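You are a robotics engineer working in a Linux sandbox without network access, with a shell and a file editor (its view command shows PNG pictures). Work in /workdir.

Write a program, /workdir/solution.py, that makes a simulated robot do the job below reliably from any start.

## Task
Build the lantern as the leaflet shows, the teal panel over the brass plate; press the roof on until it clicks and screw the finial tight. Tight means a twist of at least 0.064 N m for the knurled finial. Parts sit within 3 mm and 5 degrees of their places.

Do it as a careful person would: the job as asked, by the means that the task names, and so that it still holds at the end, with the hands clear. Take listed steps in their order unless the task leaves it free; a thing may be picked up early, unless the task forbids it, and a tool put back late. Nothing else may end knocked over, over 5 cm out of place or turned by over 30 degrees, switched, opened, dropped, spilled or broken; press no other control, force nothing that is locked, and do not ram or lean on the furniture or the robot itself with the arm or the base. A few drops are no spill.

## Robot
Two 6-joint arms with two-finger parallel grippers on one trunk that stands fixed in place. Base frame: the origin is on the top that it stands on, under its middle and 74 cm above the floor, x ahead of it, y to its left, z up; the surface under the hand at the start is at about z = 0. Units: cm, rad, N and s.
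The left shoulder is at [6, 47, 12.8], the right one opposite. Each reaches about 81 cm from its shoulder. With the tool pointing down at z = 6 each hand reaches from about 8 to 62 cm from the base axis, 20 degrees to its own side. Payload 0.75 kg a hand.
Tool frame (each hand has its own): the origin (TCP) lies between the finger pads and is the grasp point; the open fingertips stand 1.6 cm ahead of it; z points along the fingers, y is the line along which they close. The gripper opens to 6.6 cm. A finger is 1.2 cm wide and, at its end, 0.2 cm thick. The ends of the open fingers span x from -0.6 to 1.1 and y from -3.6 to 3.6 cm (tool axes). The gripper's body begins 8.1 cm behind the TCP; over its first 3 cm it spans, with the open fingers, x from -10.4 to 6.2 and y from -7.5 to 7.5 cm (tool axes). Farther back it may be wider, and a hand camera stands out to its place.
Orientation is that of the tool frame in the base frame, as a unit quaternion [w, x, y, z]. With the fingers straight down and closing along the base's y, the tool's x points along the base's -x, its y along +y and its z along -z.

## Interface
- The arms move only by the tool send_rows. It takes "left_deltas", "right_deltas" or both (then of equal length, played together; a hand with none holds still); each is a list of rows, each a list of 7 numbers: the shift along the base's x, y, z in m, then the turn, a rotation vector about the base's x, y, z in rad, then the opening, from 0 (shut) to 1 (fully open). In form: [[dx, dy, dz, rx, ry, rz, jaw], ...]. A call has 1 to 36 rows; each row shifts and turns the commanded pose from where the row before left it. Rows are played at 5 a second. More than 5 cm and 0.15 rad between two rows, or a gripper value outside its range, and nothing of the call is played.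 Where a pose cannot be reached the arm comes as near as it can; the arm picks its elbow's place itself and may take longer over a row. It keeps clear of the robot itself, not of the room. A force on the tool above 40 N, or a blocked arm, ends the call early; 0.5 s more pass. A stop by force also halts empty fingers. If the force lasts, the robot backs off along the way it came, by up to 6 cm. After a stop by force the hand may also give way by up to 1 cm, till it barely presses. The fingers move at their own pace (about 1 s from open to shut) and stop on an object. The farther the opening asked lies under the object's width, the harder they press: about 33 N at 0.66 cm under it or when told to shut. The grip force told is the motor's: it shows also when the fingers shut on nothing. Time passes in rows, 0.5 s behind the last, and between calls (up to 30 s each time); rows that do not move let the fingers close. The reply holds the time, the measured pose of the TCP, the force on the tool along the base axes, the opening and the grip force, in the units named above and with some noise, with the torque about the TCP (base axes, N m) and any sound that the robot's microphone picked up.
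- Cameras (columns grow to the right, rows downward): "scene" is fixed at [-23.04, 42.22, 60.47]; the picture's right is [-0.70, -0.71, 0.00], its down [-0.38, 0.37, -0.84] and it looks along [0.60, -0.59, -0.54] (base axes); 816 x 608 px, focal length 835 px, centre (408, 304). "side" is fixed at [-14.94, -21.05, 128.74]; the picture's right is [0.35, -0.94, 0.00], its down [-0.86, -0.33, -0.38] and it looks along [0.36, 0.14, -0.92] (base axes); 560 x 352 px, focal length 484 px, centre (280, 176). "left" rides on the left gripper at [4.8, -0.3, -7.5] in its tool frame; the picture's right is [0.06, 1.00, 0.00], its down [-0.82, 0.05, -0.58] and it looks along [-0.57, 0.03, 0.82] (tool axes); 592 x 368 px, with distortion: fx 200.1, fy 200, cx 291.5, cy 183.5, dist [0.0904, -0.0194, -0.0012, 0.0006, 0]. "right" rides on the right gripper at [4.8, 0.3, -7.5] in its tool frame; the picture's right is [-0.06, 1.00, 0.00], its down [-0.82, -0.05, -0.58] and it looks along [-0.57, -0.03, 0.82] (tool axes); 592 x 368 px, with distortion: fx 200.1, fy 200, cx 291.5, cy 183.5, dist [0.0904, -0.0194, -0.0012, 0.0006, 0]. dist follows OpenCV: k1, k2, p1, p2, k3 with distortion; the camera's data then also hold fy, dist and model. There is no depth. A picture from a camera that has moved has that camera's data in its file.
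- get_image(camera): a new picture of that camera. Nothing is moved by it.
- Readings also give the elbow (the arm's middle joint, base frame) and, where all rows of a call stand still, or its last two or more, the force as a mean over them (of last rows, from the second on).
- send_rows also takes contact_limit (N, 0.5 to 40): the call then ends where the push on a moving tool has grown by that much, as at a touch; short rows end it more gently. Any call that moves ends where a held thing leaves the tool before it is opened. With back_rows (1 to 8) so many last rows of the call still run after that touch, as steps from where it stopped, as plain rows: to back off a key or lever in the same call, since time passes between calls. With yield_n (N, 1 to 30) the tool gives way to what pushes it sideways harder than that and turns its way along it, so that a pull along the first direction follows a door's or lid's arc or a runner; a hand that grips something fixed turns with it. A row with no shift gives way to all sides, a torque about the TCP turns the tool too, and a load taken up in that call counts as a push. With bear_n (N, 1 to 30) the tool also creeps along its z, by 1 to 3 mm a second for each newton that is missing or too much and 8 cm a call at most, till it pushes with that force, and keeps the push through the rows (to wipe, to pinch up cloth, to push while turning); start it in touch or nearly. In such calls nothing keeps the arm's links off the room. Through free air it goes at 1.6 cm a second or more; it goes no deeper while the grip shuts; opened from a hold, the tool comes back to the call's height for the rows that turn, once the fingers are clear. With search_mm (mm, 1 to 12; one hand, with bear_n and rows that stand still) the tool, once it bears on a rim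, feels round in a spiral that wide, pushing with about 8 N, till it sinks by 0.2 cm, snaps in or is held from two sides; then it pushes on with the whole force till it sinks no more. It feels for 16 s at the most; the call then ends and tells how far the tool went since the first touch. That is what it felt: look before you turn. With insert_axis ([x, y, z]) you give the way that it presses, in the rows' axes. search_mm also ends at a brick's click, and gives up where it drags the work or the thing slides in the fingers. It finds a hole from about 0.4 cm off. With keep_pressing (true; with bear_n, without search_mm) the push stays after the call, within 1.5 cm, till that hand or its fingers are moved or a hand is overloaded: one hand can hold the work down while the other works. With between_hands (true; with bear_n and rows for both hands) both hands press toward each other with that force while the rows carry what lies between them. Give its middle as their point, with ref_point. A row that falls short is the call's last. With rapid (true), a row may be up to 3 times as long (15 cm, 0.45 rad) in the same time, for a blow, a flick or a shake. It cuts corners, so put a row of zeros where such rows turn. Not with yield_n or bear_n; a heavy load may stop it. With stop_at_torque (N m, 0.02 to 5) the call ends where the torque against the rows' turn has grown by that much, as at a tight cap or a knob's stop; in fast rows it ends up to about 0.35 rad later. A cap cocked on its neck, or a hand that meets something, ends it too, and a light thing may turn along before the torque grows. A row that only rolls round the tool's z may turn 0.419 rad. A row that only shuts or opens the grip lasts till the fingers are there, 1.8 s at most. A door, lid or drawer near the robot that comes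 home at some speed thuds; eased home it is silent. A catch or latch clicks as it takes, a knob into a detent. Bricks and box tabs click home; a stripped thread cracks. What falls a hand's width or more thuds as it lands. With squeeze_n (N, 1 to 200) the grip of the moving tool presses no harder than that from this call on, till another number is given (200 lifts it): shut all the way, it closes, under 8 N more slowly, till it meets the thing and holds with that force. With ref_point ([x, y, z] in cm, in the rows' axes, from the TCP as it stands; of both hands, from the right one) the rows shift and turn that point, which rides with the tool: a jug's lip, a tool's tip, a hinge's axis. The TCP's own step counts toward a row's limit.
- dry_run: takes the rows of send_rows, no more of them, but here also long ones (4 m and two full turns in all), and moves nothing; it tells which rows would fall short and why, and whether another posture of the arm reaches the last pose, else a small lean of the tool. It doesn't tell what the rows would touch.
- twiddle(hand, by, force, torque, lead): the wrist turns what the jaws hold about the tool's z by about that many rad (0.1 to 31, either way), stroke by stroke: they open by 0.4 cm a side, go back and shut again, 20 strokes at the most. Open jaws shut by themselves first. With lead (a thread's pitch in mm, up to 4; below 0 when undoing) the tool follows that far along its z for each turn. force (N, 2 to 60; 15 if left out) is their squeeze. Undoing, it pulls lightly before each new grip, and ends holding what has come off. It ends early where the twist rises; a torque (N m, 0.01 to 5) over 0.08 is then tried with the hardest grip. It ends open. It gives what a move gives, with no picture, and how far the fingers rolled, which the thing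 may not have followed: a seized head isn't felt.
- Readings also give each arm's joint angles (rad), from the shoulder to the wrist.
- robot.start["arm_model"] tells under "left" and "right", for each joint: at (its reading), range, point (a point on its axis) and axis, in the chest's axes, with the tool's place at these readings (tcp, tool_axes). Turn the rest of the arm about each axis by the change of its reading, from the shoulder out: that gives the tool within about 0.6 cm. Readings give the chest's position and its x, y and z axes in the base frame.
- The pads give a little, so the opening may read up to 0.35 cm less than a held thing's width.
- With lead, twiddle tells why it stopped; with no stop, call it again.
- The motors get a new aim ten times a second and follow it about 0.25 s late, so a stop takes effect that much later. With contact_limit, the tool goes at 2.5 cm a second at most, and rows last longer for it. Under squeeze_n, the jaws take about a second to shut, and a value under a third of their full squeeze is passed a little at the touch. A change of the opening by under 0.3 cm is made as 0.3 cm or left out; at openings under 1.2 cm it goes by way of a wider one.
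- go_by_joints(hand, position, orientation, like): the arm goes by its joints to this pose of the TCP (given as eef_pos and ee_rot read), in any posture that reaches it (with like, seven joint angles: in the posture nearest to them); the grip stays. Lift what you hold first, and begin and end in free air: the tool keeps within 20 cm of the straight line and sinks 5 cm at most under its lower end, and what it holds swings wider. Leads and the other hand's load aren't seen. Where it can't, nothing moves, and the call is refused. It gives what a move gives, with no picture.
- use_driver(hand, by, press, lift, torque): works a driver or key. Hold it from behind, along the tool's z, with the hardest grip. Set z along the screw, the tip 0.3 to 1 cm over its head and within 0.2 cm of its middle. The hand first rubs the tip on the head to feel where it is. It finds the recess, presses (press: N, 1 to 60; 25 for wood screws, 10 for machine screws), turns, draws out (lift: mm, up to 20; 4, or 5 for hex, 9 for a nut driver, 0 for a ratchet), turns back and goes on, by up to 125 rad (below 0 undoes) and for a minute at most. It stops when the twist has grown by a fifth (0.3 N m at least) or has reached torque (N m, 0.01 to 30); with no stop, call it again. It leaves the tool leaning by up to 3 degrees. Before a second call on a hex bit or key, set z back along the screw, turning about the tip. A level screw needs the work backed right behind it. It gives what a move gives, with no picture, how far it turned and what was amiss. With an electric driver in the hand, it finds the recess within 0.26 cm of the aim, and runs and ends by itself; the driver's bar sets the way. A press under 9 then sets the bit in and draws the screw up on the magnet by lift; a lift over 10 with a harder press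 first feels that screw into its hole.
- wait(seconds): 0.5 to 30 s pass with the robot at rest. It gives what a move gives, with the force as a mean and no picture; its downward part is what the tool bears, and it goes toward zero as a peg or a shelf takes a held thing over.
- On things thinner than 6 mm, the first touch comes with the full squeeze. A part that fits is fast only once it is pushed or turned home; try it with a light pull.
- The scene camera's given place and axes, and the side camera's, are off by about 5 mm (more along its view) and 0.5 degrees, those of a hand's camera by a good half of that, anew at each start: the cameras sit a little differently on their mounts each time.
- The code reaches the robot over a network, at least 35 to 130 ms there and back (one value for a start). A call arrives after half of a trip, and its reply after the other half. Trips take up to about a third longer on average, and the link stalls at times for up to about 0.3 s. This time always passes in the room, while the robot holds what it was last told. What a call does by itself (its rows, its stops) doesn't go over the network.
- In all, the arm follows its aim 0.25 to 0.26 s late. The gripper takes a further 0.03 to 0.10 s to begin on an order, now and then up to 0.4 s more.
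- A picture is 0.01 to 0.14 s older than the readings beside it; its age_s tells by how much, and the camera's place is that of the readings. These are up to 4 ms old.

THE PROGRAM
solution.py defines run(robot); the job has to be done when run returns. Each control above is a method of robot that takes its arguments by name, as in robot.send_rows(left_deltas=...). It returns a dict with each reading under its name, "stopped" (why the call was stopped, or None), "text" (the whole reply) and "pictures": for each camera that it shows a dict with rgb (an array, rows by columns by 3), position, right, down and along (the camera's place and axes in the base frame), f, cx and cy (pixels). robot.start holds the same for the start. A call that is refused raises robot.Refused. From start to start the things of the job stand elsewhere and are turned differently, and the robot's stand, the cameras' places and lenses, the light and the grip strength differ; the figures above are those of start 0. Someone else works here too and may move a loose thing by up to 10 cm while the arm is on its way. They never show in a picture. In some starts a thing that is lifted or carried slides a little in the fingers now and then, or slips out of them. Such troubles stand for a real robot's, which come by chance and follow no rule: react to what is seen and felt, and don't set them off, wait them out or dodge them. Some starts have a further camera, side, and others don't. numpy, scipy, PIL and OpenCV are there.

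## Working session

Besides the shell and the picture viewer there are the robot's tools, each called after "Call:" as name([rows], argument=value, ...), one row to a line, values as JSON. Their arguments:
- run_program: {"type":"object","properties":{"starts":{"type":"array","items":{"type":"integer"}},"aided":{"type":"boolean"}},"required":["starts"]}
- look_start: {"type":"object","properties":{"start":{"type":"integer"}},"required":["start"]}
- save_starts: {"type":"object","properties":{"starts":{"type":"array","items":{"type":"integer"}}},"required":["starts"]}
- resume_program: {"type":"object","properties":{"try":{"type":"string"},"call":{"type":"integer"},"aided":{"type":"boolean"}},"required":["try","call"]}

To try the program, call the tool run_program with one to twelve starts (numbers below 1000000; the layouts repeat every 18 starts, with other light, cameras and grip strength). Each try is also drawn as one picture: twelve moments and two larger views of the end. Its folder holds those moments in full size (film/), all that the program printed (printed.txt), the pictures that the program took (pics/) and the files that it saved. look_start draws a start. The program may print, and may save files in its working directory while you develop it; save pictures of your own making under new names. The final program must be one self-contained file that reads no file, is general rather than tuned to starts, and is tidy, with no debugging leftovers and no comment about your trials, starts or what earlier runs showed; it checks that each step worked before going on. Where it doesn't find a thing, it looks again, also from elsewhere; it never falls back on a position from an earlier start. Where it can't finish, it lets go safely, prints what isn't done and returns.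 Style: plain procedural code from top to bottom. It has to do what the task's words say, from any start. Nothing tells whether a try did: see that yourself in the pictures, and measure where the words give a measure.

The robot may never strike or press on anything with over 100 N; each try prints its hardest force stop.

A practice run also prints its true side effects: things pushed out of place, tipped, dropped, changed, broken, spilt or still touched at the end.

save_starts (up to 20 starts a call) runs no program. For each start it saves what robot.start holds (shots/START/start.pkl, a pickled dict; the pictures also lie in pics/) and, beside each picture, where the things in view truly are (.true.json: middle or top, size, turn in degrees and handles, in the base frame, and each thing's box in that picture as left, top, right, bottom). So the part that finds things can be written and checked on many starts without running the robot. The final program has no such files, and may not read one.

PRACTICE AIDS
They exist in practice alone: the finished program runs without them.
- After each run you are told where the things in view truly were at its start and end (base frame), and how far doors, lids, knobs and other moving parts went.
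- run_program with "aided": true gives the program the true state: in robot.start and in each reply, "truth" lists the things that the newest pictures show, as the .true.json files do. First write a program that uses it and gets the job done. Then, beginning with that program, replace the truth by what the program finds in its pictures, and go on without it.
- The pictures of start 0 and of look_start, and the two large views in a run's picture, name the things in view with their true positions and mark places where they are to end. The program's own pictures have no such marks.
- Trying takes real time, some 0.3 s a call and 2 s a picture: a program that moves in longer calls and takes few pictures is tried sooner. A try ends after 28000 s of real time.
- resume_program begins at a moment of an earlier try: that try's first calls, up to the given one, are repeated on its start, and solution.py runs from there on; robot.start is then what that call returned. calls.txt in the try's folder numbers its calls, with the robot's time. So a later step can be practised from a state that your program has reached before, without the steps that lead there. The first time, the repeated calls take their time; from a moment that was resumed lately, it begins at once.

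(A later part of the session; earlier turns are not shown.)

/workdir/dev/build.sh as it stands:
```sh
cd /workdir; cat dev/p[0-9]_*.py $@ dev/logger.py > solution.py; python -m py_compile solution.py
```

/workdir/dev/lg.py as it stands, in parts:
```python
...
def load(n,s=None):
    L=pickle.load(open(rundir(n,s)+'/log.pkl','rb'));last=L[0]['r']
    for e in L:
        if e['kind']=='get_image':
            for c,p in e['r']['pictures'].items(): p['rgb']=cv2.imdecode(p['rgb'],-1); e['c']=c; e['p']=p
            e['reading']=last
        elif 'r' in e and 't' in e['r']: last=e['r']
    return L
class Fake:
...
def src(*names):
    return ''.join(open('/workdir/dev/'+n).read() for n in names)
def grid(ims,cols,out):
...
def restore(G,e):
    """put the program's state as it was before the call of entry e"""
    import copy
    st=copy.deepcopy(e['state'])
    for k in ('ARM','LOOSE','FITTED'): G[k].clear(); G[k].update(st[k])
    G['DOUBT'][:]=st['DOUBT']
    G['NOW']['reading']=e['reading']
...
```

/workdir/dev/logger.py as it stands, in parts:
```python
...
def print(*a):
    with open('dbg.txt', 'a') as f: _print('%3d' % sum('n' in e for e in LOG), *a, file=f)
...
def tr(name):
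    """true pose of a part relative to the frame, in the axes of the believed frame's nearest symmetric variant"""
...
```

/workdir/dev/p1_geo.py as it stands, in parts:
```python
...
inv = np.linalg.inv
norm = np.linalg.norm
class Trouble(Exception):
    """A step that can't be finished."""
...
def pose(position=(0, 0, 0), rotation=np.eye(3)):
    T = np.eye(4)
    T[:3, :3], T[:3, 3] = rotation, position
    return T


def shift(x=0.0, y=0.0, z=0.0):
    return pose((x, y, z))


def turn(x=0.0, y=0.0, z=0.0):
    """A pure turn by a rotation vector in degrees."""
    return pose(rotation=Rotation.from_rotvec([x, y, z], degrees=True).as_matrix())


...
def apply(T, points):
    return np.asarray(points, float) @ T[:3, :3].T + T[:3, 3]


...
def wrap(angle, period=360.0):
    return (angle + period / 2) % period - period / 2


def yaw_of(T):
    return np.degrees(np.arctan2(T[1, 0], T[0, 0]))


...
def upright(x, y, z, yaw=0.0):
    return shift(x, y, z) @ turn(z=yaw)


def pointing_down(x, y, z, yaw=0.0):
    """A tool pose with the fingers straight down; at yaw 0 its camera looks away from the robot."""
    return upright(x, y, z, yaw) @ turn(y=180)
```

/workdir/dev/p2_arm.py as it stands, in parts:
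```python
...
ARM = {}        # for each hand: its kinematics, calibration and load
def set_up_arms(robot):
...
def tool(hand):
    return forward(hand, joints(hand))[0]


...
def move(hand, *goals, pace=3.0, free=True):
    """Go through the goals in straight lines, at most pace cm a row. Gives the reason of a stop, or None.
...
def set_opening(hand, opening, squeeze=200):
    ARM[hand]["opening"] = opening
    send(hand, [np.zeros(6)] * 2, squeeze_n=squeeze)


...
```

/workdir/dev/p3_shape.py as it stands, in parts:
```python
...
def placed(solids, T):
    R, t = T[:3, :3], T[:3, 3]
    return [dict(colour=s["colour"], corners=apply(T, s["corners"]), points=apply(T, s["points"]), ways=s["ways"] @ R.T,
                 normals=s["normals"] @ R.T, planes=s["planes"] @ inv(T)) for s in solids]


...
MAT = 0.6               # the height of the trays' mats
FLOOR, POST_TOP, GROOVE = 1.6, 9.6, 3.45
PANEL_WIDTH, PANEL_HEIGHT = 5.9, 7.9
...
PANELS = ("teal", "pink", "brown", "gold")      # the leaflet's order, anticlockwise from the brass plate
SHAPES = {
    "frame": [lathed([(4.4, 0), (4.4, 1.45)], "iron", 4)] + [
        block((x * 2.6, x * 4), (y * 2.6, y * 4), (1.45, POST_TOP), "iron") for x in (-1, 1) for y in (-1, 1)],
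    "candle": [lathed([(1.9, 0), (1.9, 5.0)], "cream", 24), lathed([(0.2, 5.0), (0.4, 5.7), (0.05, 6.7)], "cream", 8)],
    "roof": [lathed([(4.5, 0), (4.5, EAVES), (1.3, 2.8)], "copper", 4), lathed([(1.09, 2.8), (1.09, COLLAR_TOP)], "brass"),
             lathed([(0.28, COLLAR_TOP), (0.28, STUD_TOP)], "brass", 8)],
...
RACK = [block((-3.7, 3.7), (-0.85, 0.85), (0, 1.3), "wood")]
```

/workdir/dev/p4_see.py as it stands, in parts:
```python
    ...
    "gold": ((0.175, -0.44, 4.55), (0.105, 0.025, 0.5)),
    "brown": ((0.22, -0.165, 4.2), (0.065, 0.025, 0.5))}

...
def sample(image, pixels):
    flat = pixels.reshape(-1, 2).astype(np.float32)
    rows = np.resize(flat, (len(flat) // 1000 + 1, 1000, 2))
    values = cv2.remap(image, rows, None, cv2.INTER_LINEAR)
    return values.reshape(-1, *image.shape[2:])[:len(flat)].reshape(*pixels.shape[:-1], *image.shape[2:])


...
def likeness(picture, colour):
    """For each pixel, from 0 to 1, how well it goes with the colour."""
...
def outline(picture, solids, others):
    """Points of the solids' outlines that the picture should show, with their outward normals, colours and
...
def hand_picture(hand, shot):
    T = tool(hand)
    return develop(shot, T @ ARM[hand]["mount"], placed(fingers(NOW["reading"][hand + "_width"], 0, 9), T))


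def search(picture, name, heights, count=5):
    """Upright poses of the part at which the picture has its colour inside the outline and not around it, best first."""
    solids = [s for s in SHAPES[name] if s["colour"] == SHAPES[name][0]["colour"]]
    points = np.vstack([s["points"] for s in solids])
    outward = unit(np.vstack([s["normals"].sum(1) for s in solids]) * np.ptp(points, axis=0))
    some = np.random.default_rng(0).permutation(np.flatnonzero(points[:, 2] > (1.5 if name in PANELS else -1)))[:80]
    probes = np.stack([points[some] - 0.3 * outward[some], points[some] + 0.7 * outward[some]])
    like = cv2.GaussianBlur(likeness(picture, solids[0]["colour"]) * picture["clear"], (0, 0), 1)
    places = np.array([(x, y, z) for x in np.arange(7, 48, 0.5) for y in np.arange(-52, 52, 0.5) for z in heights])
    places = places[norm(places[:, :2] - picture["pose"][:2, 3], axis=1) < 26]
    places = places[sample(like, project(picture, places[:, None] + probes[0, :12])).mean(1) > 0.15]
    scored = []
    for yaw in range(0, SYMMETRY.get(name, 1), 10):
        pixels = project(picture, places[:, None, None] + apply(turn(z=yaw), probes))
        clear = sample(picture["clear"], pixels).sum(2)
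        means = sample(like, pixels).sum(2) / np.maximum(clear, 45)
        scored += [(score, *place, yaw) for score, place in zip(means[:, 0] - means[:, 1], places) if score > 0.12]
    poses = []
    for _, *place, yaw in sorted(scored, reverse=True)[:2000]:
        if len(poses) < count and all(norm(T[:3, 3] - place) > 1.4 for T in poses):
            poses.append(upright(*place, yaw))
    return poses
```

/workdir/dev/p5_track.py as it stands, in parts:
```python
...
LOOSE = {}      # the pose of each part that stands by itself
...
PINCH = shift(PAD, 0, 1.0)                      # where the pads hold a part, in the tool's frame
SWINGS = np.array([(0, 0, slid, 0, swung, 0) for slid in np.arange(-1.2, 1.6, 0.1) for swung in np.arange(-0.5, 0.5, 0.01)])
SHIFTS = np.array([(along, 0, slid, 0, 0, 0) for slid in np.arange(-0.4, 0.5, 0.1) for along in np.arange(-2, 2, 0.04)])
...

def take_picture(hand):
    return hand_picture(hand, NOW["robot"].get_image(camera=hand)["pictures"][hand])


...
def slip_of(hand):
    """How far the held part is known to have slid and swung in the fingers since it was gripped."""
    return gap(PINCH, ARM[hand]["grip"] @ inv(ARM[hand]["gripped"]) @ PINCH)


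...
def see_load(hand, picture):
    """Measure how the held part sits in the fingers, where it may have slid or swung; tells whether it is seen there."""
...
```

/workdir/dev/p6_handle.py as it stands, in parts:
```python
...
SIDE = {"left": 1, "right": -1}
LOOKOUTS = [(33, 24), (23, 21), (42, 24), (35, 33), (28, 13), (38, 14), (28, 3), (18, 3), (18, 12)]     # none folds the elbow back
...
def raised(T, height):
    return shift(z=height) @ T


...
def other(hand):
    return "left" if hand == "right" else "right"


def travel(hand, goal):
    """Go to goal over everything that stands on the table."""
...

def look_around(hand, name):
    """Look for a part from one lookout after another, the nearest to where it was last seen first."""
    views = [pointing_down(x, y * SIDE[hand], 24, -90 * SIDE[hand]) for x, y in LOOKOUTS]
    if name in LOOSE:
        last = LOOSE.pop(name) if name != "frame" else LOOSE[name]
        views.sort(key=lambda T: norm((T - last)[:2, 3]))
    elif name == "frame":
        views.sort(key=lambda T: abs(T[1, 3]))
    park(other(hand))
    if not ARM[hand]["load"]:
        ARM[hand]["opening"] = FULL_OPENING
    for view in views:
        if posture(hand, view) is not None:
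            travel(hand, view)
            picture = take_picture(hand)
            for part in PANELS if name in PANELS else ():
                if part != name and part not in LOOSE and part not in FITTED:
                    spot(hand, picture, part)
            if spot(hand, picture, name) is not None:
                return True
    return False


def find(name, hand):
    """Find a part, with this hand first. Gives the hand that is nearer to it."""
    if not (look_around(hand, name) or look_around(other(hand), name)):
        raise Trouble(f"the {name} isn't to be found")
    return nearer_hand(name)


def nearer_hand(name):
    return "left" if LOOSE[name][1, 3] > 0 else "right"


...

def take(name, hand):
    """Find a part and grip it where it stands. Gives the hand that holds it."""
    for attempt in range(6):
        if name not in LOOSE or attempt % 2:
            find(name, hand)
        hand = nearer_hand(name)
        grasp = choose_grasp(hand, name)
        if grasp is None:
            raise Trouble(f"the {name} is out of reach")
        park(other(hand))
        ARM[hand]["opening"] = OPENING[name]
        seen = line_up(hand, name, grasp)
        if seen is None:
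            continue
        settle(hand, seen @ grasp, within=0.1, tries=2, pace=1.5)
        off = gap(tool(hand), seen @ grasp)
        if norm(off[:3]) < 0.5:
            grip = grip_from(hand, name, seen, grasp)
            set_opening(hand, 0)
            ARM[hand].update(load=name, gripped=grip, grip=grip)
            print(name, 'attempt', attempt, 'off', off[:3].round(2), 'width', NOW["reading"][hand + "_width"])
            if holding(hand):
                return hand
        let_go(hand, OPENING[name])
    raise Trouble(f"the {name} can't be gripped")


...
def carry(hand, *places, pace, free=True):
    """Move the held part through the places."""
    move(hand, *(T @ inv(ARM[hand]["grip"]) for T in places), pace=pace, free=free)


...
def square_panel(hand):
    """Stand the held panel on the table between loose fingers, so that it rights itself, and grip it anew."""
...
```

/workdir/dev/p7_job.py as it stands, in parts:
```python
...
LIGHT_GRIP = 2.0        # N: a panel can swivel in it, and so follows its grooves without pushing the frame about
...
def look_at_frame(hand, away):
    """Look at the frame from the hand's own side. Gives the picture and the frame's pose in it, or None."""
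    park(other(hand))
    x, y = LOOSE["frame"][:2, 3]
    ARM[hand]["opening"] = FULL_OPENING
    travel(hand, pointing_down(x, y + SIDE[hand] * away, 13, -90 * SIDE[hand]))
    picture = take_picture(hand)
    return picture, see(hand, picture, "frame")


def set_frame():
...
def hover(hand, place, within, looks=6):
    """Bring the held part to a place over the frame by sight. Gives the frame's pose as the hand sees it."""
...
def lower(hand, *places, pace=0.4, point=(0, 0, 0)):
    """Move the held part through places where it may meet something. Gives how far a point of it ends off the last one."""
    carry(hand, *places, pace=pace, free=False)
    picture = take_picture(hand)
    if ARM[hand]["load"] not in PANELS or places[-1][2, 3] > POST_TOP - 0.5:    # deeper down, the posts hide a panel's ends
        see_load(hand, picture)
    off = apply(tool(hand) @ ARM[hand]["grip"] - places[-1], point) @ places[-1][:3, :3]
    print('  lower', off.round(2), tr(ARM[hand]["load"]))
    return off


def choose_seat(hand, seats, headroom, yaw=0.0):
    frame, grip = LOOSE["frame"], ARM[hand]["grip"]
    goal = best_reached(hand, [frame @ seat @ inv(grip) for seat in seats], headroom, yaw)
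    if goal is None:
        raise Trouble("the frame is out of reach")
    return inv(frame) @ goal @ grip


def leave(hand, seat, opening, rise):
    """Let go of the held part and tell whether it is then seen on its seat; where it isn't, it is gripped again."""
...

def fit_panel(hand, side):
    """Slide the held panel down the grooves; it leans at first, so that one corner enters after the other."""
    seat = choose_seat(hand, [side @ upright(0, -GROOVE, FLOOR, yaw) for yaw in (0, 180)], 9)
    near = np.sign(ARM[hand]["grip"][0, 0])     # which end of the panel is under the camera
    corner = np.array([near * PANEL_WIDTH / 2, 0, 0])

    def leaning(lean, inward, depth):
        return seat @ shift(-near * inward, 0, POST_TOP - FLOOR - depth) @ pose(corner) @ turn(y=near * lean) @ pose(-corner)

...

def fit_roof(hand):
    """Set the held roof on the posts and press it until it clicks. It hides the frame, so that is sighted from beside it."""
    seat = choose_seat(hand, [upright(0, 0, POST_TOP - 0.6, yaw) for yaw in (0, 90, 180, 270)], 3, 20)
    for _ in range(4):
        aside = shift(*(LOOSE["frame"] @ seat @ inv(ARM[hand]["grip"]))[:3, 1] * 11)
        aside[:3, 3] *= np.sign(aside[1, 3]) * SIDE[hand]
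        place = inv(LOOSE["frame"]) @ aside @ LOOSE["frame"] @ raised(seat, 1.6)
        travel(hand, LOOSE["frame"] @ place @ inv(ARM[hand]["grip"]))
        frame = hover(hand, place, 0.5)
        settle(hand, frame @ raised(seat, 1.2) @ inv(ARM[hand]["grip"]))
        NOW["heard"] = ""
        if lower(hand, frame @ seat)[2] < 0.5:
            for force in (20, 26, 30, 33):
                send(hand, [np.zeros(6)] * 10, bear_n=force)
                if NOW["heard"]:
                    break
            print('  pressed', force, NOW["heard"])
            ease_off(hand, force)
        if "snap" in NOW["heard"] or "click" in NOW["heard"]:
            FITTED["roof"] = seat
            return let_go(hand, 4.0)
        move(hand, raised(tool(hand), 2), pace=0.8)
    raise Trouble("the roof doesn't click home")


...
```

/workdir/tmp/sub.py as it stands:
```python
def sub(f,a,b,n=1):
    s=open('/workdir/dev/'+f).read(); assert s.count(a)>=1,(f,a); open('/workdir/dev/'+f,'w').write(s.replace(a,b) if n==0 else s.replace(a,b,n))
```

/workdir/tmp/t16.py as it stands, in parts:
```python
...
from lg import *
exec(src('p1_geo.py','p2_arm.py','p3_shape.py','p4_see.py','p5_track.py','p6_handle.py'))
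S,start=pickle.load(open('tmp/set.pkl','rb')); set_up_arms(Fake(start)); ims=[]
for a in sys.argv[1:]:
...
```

```bash
cd /workdir; cat > tmp/t17.py <<'EOF'
# rank of the first good search guess for panels
import sys; sys.path.insert(0,'/workdir/dev')
from lg import *
import time
cv2.setNumThreads(1)
exec(src('p1_geo.py','p2_arm.py','p3_shape.py','p4_see.py','p5_track.py','p6_handle.py'))
S,start=pickle.load(open('tmp/set.pkl','rb')); set_up_arms(Fake(start)); C=[]
for s in S:
    if s['h']!='left': continue
    restore(globals(),s); P=None
    for name,T in s['parts'].items():
        if name not in PANELS: continue
        P=P or hand_picture(s['h'],dict(s['shot'],rgb=cv2.imdecode(s['shot']['rgb'],-1)))
        others=[b for k,V in s['parts'].items() if k!=name for b in placed(SHAPES[k],V)]+placed(RACK,T)
        if outline(P,placed(SHAPES[name],T),others)[4]>0.55 and norm(T[:2,3]-P['pose'][:2,3])<24 and abs((inv(T)@P['pose'])[1,3])>2.5:
            C.append((s,P,name,T))
print(len(C))
base=src('p4_see.py'); base=base[base.index('def search'):]
for v in open(sys.argv[1]).read().split('\n#\n'):
    code=base
    for l in v.strip().split('\n'):
        if '=>' in l: a,b=l.split('=>'); assert a in code,a; code=code.replace(a,b.replace('\\n','\n'))
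    exec(code); R=[]; t0=time.time()
    for s,P,name,T in C:
        G=search(P,name,[MAT],12)
        R.append(next((i for i,g in enumerate(G) if norm(g[:2,3]-T[:2,3])<1.3 and abs(wrap(yaw_of(g)-yaw_of(T),180))<13),99))
    R=np.array(R); print(v.strip()[-70:].replace('\n',' '),'\n     rank0',(R==0).sum(),'<5',(R<5).sum(),'<12',(R<12).sum(),'%.2f s'%((time.time()-t0)/len(C)))
EOF
cat > tmp/v.txt <<'EOF'
base
#
norm(T[:3, 3] - place) > 1.4=>norm(T[:3, 3] - place) > 1.4 or abs(wrap(yaw_of(T) - yaw, 180)) > 15
#
likeness(picture, solids[0]["colour"]) * picture["clear"]=>cv2.morphologyEx(likeness(picture, solids[0]["colour"]), cv2.MORPH_CLOSE, np.ones((7, 7))) * picture["clear"]
#
- 0.3 * outward=>- 0.6 * outward
+ 0.7 * outward=>+ 1.0 * outward
#
- 0.3 * outward=>- 0.6 * outward
+ 0.7 * outward=>+ 1.0 * outward
likeness(picture, solids[0]["colour"]) * picture["clear"]=>cv2.morphologyEx(likeness(picture, solids[0]["colour"]), cv2.MORPH_CLOSE, np.ones((7, 7))) * picture["clear"]
#
+ 0.7 * outward=>+ 1.2 * outward
#
clear = sample(picture["clear"], pixels).sum(2)=>clear = sample(picture["clear"], pixels).sum(2)
np.maximum(clear, 45)=>np.maximum(clear, 70)
EOF
export OMP_NUM_THREADS=1 OPENBLAS_NUM_THREADS=1; python tmp/t17.py tmp/v.txt
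```

```text
68
base 
     rank0 53 <5 58 <12 60 0.16 s
=>norm(T[:3, 3] - place) > 1.4 or abs(wrap(yaw_of(T) - yaw, 180)) > 15 
     rank0 53 <5 57 <12 60 0.14 s
ds[0]["colour"]), cv2.MORPH_CLOSE, np.ones((7, 7))) * picture["clear"] 
     rank0 55 <5 62 <12 62 0.19 s
- 0.3 * outward=>- 0.6 * outward + 0.7 * outward=>+ 1.0 * outward 
     rank0 60 <5 63 <12 63 0.17 s
ds[0]["colour"]), cv2.MORPH_CLOSE, np.ones((7, 7))) * picture["clear"] 
     rank0 61 <5 63 <12 63 0.17 s
+ 0.7 * outward=>+ 1.2 * outward 
     rank0 56 <5 60 <12 60 0.16 s
["clear"], pixels).sum(2) np.maximum(clear, 45)=>np.maximum(clear, 70) 
     rank0 56 <5 60 <12 60 0.15 s
```

```bash
cd /workdir; cat > tmp/v.txt <<'EOF'
- 0.3 * outward=>- 0.8 * outward
+ 0.7 * outward=>+ 1.3 * outward
#
- 0.3 * outward=>- 1.1 * outward
+ 0.7 * outward=>+ 1.6 * outward
#
- 0.3 * outward=>- 0.8 * outward
+ 0.7 * outward=>+ 1.3 * outward
likeness(picture, solids[0]["colour"]) * picture["clear"]=>cv2.morphologyEx(likeness(picture, solids[0]["colour"]), cv2.MORPH_CLOSE, np.ones((7, 7))) * picture["clear"]
#
- 0.3 * outward=>- 0.7 * outward
+ 0.7 * outward=>+ 1.1 * outward
np.maximum(clear, 45)=>np.maximum(clear, 70)
#
- 0.3 * outward=>- 0.7 * outward
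+ 0.7 * outward=>+ 1.1 * outward
np.maximum(clear, 45)=>np.maximum(clear, 70)
> 1.4 for=>> 0.9 for
#
- 0.3 * outward=>- 0.7 * outward
+ 0.7 * outward=>+ 1.1 * outward
np.maximum(clear, 45)=>np.maximum(clear, 70)
means[:, 0] - means[:, 1]=>means[:, 0] - 2 * means[:, 1]
#
- 0.3 * outward=>- 0.7 * outward
+ 0.7 * outward=>+ 1.1 * outward
np.maximum(clear, 45)=>np.maximum(clear, 70)
(1.5 if name=>(2.5 if name
EOF
export OMP_NUM_THREADS=1 OPENBLAS_NUM_THREADS=1; sed -i "s/'%.2f s'%((time.time()-t0)\/len(C)))/[c[0]['tag'][1:].replace('_start','\/')+c[2][0] for c,r in zip(C,R) if r>4])/" tmp/t17.py; python tmp/t17.py tmp/v.txt
```

```text
68
- 0.3 * outward=>- 0.8 * outward + 0.7 * outward=>+ 1.3 * outward 
     rank0 62 <5 63 <12 64 ['29/12:49b', '29/14:93p', '29/16:40p', '32/36:134g', '32/43:106b']
- 0.3 * outward=>- 1.1 * outward + 0.7 * outward=>+ 1.6 * outward 
     rank0 64 <5 67 <12 67 ['32/36:134g']
ds[0]["colour"]), cv2.MORPH_CLOSE, np.ones((7, 7))) * picture["clear"] 
     rank0 65 <5 65 <12 65 ['29/16:40p', '32/36:134g', '32/43:106b']
 outward=>+ 1.1 * outward np.maximum(clear, 45)=>np.maximum(clear, 70) 
     rank0 63 <5 63 <12 63 ['29/12:49b', '29/14:93p', '29/16:40p', '32/36:134g', '32/43:106b']
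ward np.maximum(clear, 45)=>np.maximum(clear, 70) > 1.4 for=>> 0.9 for 
     rank0 63 <5 63 <12 63 ['29/12:49b', '29/14:93p', '29/16:40p', '32/36:134g', '32/43:106b']
um(clear, 70) means[:, 0] - means[:, 1]=>means[:, 0] - 2 * means[:, 1] 
     rank0 59 <5 62 <12 62 ['29/12:49b', '29/14:93p', '29/16:40p', '32/36:134g', '32/37:43p', '32/43:106b']
p.maximum(clear, 45)=>np.maximum(clear, 70) (1.5 if name=>(2.5 if name 
     rank0 67 <5 67 <12 67 ['29/16:40p']
```

```bash
cd /workdir; cat > tmp/ed.py <<'EOF'
exec(open('tmp/sub.py').read())
sub('p4_see.py','''    some = np.random.default_rng(0).permutation(np.flatnonzero(points[:, 2] > (1.5 if name in PANELS else -1)))[:80]
    probes = np.stack([points[some] - 0.3 * outward[some], points[some] + 0.7 * outward[some]])
''','''    lowest, inset = (2.5, 0.85) if name in PANELS else (-1, 0.3)     # a panel's foot is hidden by its rack
    some = np.random.default_rng(0).permutation(np.flatnonzero(points[:, 2] > lowest))[:80]
    probes = np.stack([points[some] - inset * outward[some], points[some] + (inset + 0.4) * outward[some]])
''')
sub('p4_see.py','np.maximum(clear, 45)','np.maximum(clear, 55)')
sub('p4_see.py','(0.065, 0.025, 0.5))}','(0.07, 0.029, 0.5))}')
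EOF
python tmp/ed.py; export OMP_NUM_THREADS=1 OPENBLAS_NUM_THREADS=1; python tmp/t15.py brown,gold,teal,pink > tmp/o1.txt & python tmp/t15.py candle,roof,finial > tmp/o2.txt; wait; cat tmp/o1.txt; cut -c1-100 tmp/o2.txt
```

```text
brown hit 19 miss 0 | false 1 32/43:135[ 37. -22.]
gold hit 16 miss 0 | false 0
teal hit 18 miss 0 | false 0
pink hit 21 miss 0 | false 0
65 s
candle hit 18 miss 0 | false 1 32/44:22[ 28. -18.]
roof hit 22 miss 6 32/36:19 32/36:171 32/36:175 32/46:19 32/46:168 32/46:172 | false 2 32/36:177[ 38
finial hit 25 miss 4 32/45:226 32/45:230 32/45:255 32/45:259 | false 19 29/11:23[ 38. -31.] 29/11:17
63 s
```

```bash
cd /workdir; cat > tmp/ed.py <<'EOF'
exec(open('tmp/sub.py').read())
sub('p5_track.py','np.arange(-1.2, 1.6, 0.1)','np.arange(-0.2, 1.6, 0.1)')
s=open('dev/p7_job.py').read()
a=s.index('def fit_panel('); b=s.index('def fit_roof(')
s=s[:a]+'''def runs_free(hand, place):
    """Whether the panel, loosely held at this place, is in both grooves: then it follows a firm push."""
    for depth in (2, 3.5):
        set_opening(hand, 0)
        lag = lower(hand, raised(place, -depth), pace=0.6)[2]
        if lag > 1.4:
            break
        set_opening(hand, 0, LIGHT_GRIP)
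        if lag < 0.7:
            return True
    set_opening(hand, 0)
    return False


def fit_panel(hand, side):
    """Slide the held panel down the grooves; it leans at first, so that one corner enters after the other."""
    arm = ARM[hand]
    seat = choose_seat(hand, [side @ upright(0, -GROOVE, FLOOR, yaw) for yaw in (0, 180)], 9)
    near = np.sign(arm["grip"][0, 0])       # which end of the panel is under the camera
    corner = np.array([near * PANEL_WIDTH / 2, 0, 0])

    def leaning(lean, inward, depth):
        return seat @ shift(-near * inward, 0, POST_TOP - FLOOR - depth) @ pose(corner) @ turn(y=near * lean) @ pose(-corner)

    for _ in range(12):
        travel(hand, LOOSE["frame"] @ leaning(8, 0.12, -1.0) @ inv(arm["grip"]))
        frame = hover(hand, leaning(8, 0.12, -0.5), (0.17, 0.08))
        if abs(slip_of(hand)[4]) < 0.17 and slip_of(hand)[2] < 1.0:
            off = lower(hand, frame @ leaning(8, 0.12, 0.2), frame @ leaning(8, 0.03, 0.55), point=corner)
            if off[2] > 0.38 or near * off[0] < -0.24:
                # leave the groove by its open side: drawn straight up, a corner can lock in it and lift the frame
                carry(hand, frame @ leaning(8, 0.8, 0.3), frame @ leaning(8, 0.7, -0.7), pace=0.5)
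                continue
            set_opening(hand, 0, LIGHT_GRIP)
            way_in = [frame @ leaning(*stage) for stage in ((7, -0.25, 0.65), (0, -0.35, 0.9), (-2, -0.25, 2))]
            carry(hand, *way_in, pace=0.4, free=False)
            if runs_free(hand, way_in[-1]):
                for deeper in (0.15, 0.6, 0.6):
                    carry(hand, frame @ leaning(-1, -0.12, POST_TOP - FLOOR + deeper), pace=0.8, free=False)
                    if leave(hand, seat, 1.8, 4.5):
                        return
            bottom = apply(tool(hand) @ arm["grip"], SHAPES[arm["load"]][0]["corners"])[:, 2].min()
            move(hand, raised(tool(hand), POST_TOP + 1.5 - bottom), pace=0.8)
            see_load(hand, take_picture(hand))
        square_panel(hand)
    raise Trouble(f"the {arm['load']} panel doesn't go into its grooves")


'''+s[b:]
open('dev/p7_job.py','w').write(s)
sub('p7_job.py','''    picture = take_picture(hand)
    if ARM[hand]["load"] not in PANELS or places[-1][2, 3] > POST_TOP - 0.5:    # deeper down, the posts hide a panel's ends
        see_load(hand, picture)
''','''    if ARM[hand]["load"] not in PANELS or places[-1][2, 3] > POST_TOP - 0.5:    # deeper down, the posts hide a panel's ends
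        see_load(hand, take_picture(hand))
''')
sub('p7_job.py','''            take_picture(hand)
            print('  first', tr('finial'))
''','')
sub('p6_handle.py','''def take(name, hand):
    """Find a part and grip it where it stands. Gives the hand that holds it."""
    for attempt in range(6):
        if name not in LOOSE or attempt % 2:
            find(name, hand)
''','''def take(name, seeker):
    """Find a part, with the seeking hand first, and grip it where it stands. Gives the hand that holds it."""
    for attempt in range(8):
        if name not in LOOSE or attempt % 2:
            find(name, seeker)
''')
sub('p6_handle.py','''def look_around(hand, name):
    """Look for a part from one lookout after another, the nearest to where it was last seen first."""
    views = [pointing_down(x, y * SIDE[hand], 24, -90 * SIDE[hand]) for x, y in LOOKOUTS]
''','''def look_around(hand, name, height=24, yaw=-90):
    """Look for a part from one lookout after another, the nearest to where it was last seen first."""
    views = [pointing_down(x, y * SIDE[hand], height, yaw * SIDE[hand]) for x, y in LOOKOUTS]
''')
sub('p6_handle.py','''    """Find a part, with this hand first. Gives the hand that is nearer to it."""
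    if not (look_around(hand, name) or look_around(other(hand), name)):
        raise Trouble(f"the {name} isn't to be found")
    return nearer_hand(name)
''','''    """Find a part, with this hand first; a second round looks from lower down and in another direction."""
    if not any(look_around(seeker, name, *view) for seeker in (hand, other(hand)) for view in ((24, -90), (19, -50))):
        raise Trouble(f"the {name} isn't to be found")
''')
EOF
python tmp/ed.py; sh dev/build.sh; for s in 36 37 38 39 40 41 42 45 46 47; do echo -n "$s: "; grep -A14 'finial attempt' runs/032_start$s/dbg.txt | grep lower | awk '{gsub(/[][]/," ");printf "%s ",$5}'; echo -n " | "; grep stroke runs/032_start$s/dbg.txt | awk '{printf "%s(%s) ", $3,$NF}'; grep pressed runs/032_start$s/dbg.txt | cut -c6-; done; grep -h 'left [a-z]' runs/032_*/dbg.txt | awk '{gsub(/[][]/," "); m=0; for(i=4;i<=6;i++){v=$i<0?-$i:$i; if(v>m)m=v}; printf "%s:%s/%s ", substr($3,1,1),m,$7}'
```

```text
36: 0.5 0.49 0.35 0.48 0.15  | 4.99(0.45) 4.99(0.45) 4.99(0.34) 4.99(0.23) 4.99(0.20) 5.00(0.10) 3.38(0.02) 0.06(-0.10)  pressed 26 snap
37: 0.25  | 4.99(0.51) 4.99(0.45) 4.99(0.36) 5.00(0.26) 4.99(0.20) 5.00(0.13) 3.04(0.00) 0.06(-0.17)  pressed 26 snap
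38: 0.04  | 4.99(0.54) 4.99(0.41) 5.00(0.34) 5.00(0.24) 5.00(0.14) 5.00(0.07) 2.75(-0.03) 0.19(-0.03)  pressed 26 snap
39: 0.1  | 4.99(0.50) 5.00(0.41) 4.99(0.33) 4.99(0.26) 4.99(0.19) 5.00(0.13) 3.31(-0.00) 0.08(-0.01)  pressed 26 snap
40: 0.1  | 4.99(0.47) 5.00(0.42) 4.99(0.31) 4.99(0.24) 5.00(0.17) 4.99(0.08) 2.87(-0.00) 0.21(-0.07)  pressed 26 snap
41: 0.14  | 4.99(0.50) 4.99(0.45) 5.00(0.37) 4.99(0.24) 4.99(0.19) 5.00(0.09) 3.36(-0.01) 0.08(-0.04)  pressed 20 snap
42: 0.04  | 4.98(0.49) 4.99(0.44) 5.00(0.36) 4.99(0.30) 4.99(0.15) 4.99(0.09) 3.03(0.01) 0.05(0.00)  pressed 26 snap
45: 0.02  | 4.99(0.50) 4.99(0.43) 4.99(0.32) 4.99(0.25) 5.00(0.14) 4.99(0.08) 3.26(-0.02) 0.16(-0.05)  pressed 26 snap
46: 0.19  | 4.99(0.50) 5.00(0.42) 5.00(0.33) 4.98(0.22) 4.99(0.25) 4.99(0.13) 3.32(0.02) 0.08(0.02)  pressed 26 snap
47: 0.1  | 4.98(0.50) 5.00(0.42) 4.99(0.37) 4.99(0.29) 5.00(0.16) 4.99(0.10) 3.22(0.02) 0.15(-0.04)  pressed 26 snap
c:0.11/0.82 t:0.02/1. p:0.01/1. b:0.02/1. g:0.02/1. c:0.02/0.97 t:0.01/0.93 p:0.03/1. b:0.01/0.95 g:0.08/1. c:0.02/0.86 t:0/1. p:0.02/1. b:0.02/1. g:0.01/1. c:0.03/0.98 t:0.01/1. p:0.02/1. b:0.04/1. g:0.01/1. c:0.13/0.88 t:0.01/1. p:0.03/0.89 b:0.01/0.84 g:0.05/1. c:0/0.92 t:0.08/1. p:0.01/1. b:0.02/1. g:0.07/1. c:0.04/0.81 t:0.05/0.92 p:0.04/0.95 b:0.09/1. g:0.03/0.98 c:0.11/0.84 t:0.04/1. p:0.06/1. c:0.02/0.95 t:0.03/1. c:0.03/0.82 t:0.02/1. p:0.01/1. b:0.01/1. g:0.02/1. c:0.11/0.76 t:0.03/1. p:0.01/1. b:0.01/1. g:0.01/1. c:0.13/0.81 t:0.03/1. p:0.01/1. b:0.04/1. g:0.02/1. 
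```

```bash
cd /workdir; grep -h '\[call' runs/032_*/dbg.txt | sed 's/.*\[call [0-9]*//' | sed 's/[0-9.]\+/N/g' | sort | uniq -c | cut -c1-200; for s in 36 37 38 39 40 41 42 45 46 47; do grep stroke runs/032_start$s/dbg.txt | awk '{printf "%s ", $5}'; echo; done; cp -r dev dev_bak_1030
```

```text
     20  send_rows stopped: stopped in row N (right hand): the torque grew by the amount asked; the commanded pose is now the measured one]
     10 : heard: snap]
     20 : stopped in row N (right hand): the torque grew by the amount asked; the commanded pose is now the measured one]
0.02 0.0 0.02 0.05 0.03 0.04 0.0 -0.04 
0.01 0.07 0.02 0.0 0.03 0.0 -0.07 -0.11 
0.05 -0.05 0.03 0.04 0.01 0.04 -0.01 -0.13 
0.03 0.03 0.03 0.01 0.03 0.05 -0.15 -0.01 
0.02 0.03 0.0 0.01 0.02 0.02 -0.18 -0.15 
0.06 0.05 -0.02 0.01 0.06 0.03 -0.2 -0.05 
0.03 0.02 0.02 0.04 0.01 0.03 -0.07 -0.1 
-0.01 0.03 0.05 0.03 0.06 0.06 -0.15 -0.06 
0.02 0.03 0.02 0.06 0.05 0.04 -0.04 -0.05 
0.05 0.02 0.03 0.03 0.08 0.04 -0.08 -0.09 
```

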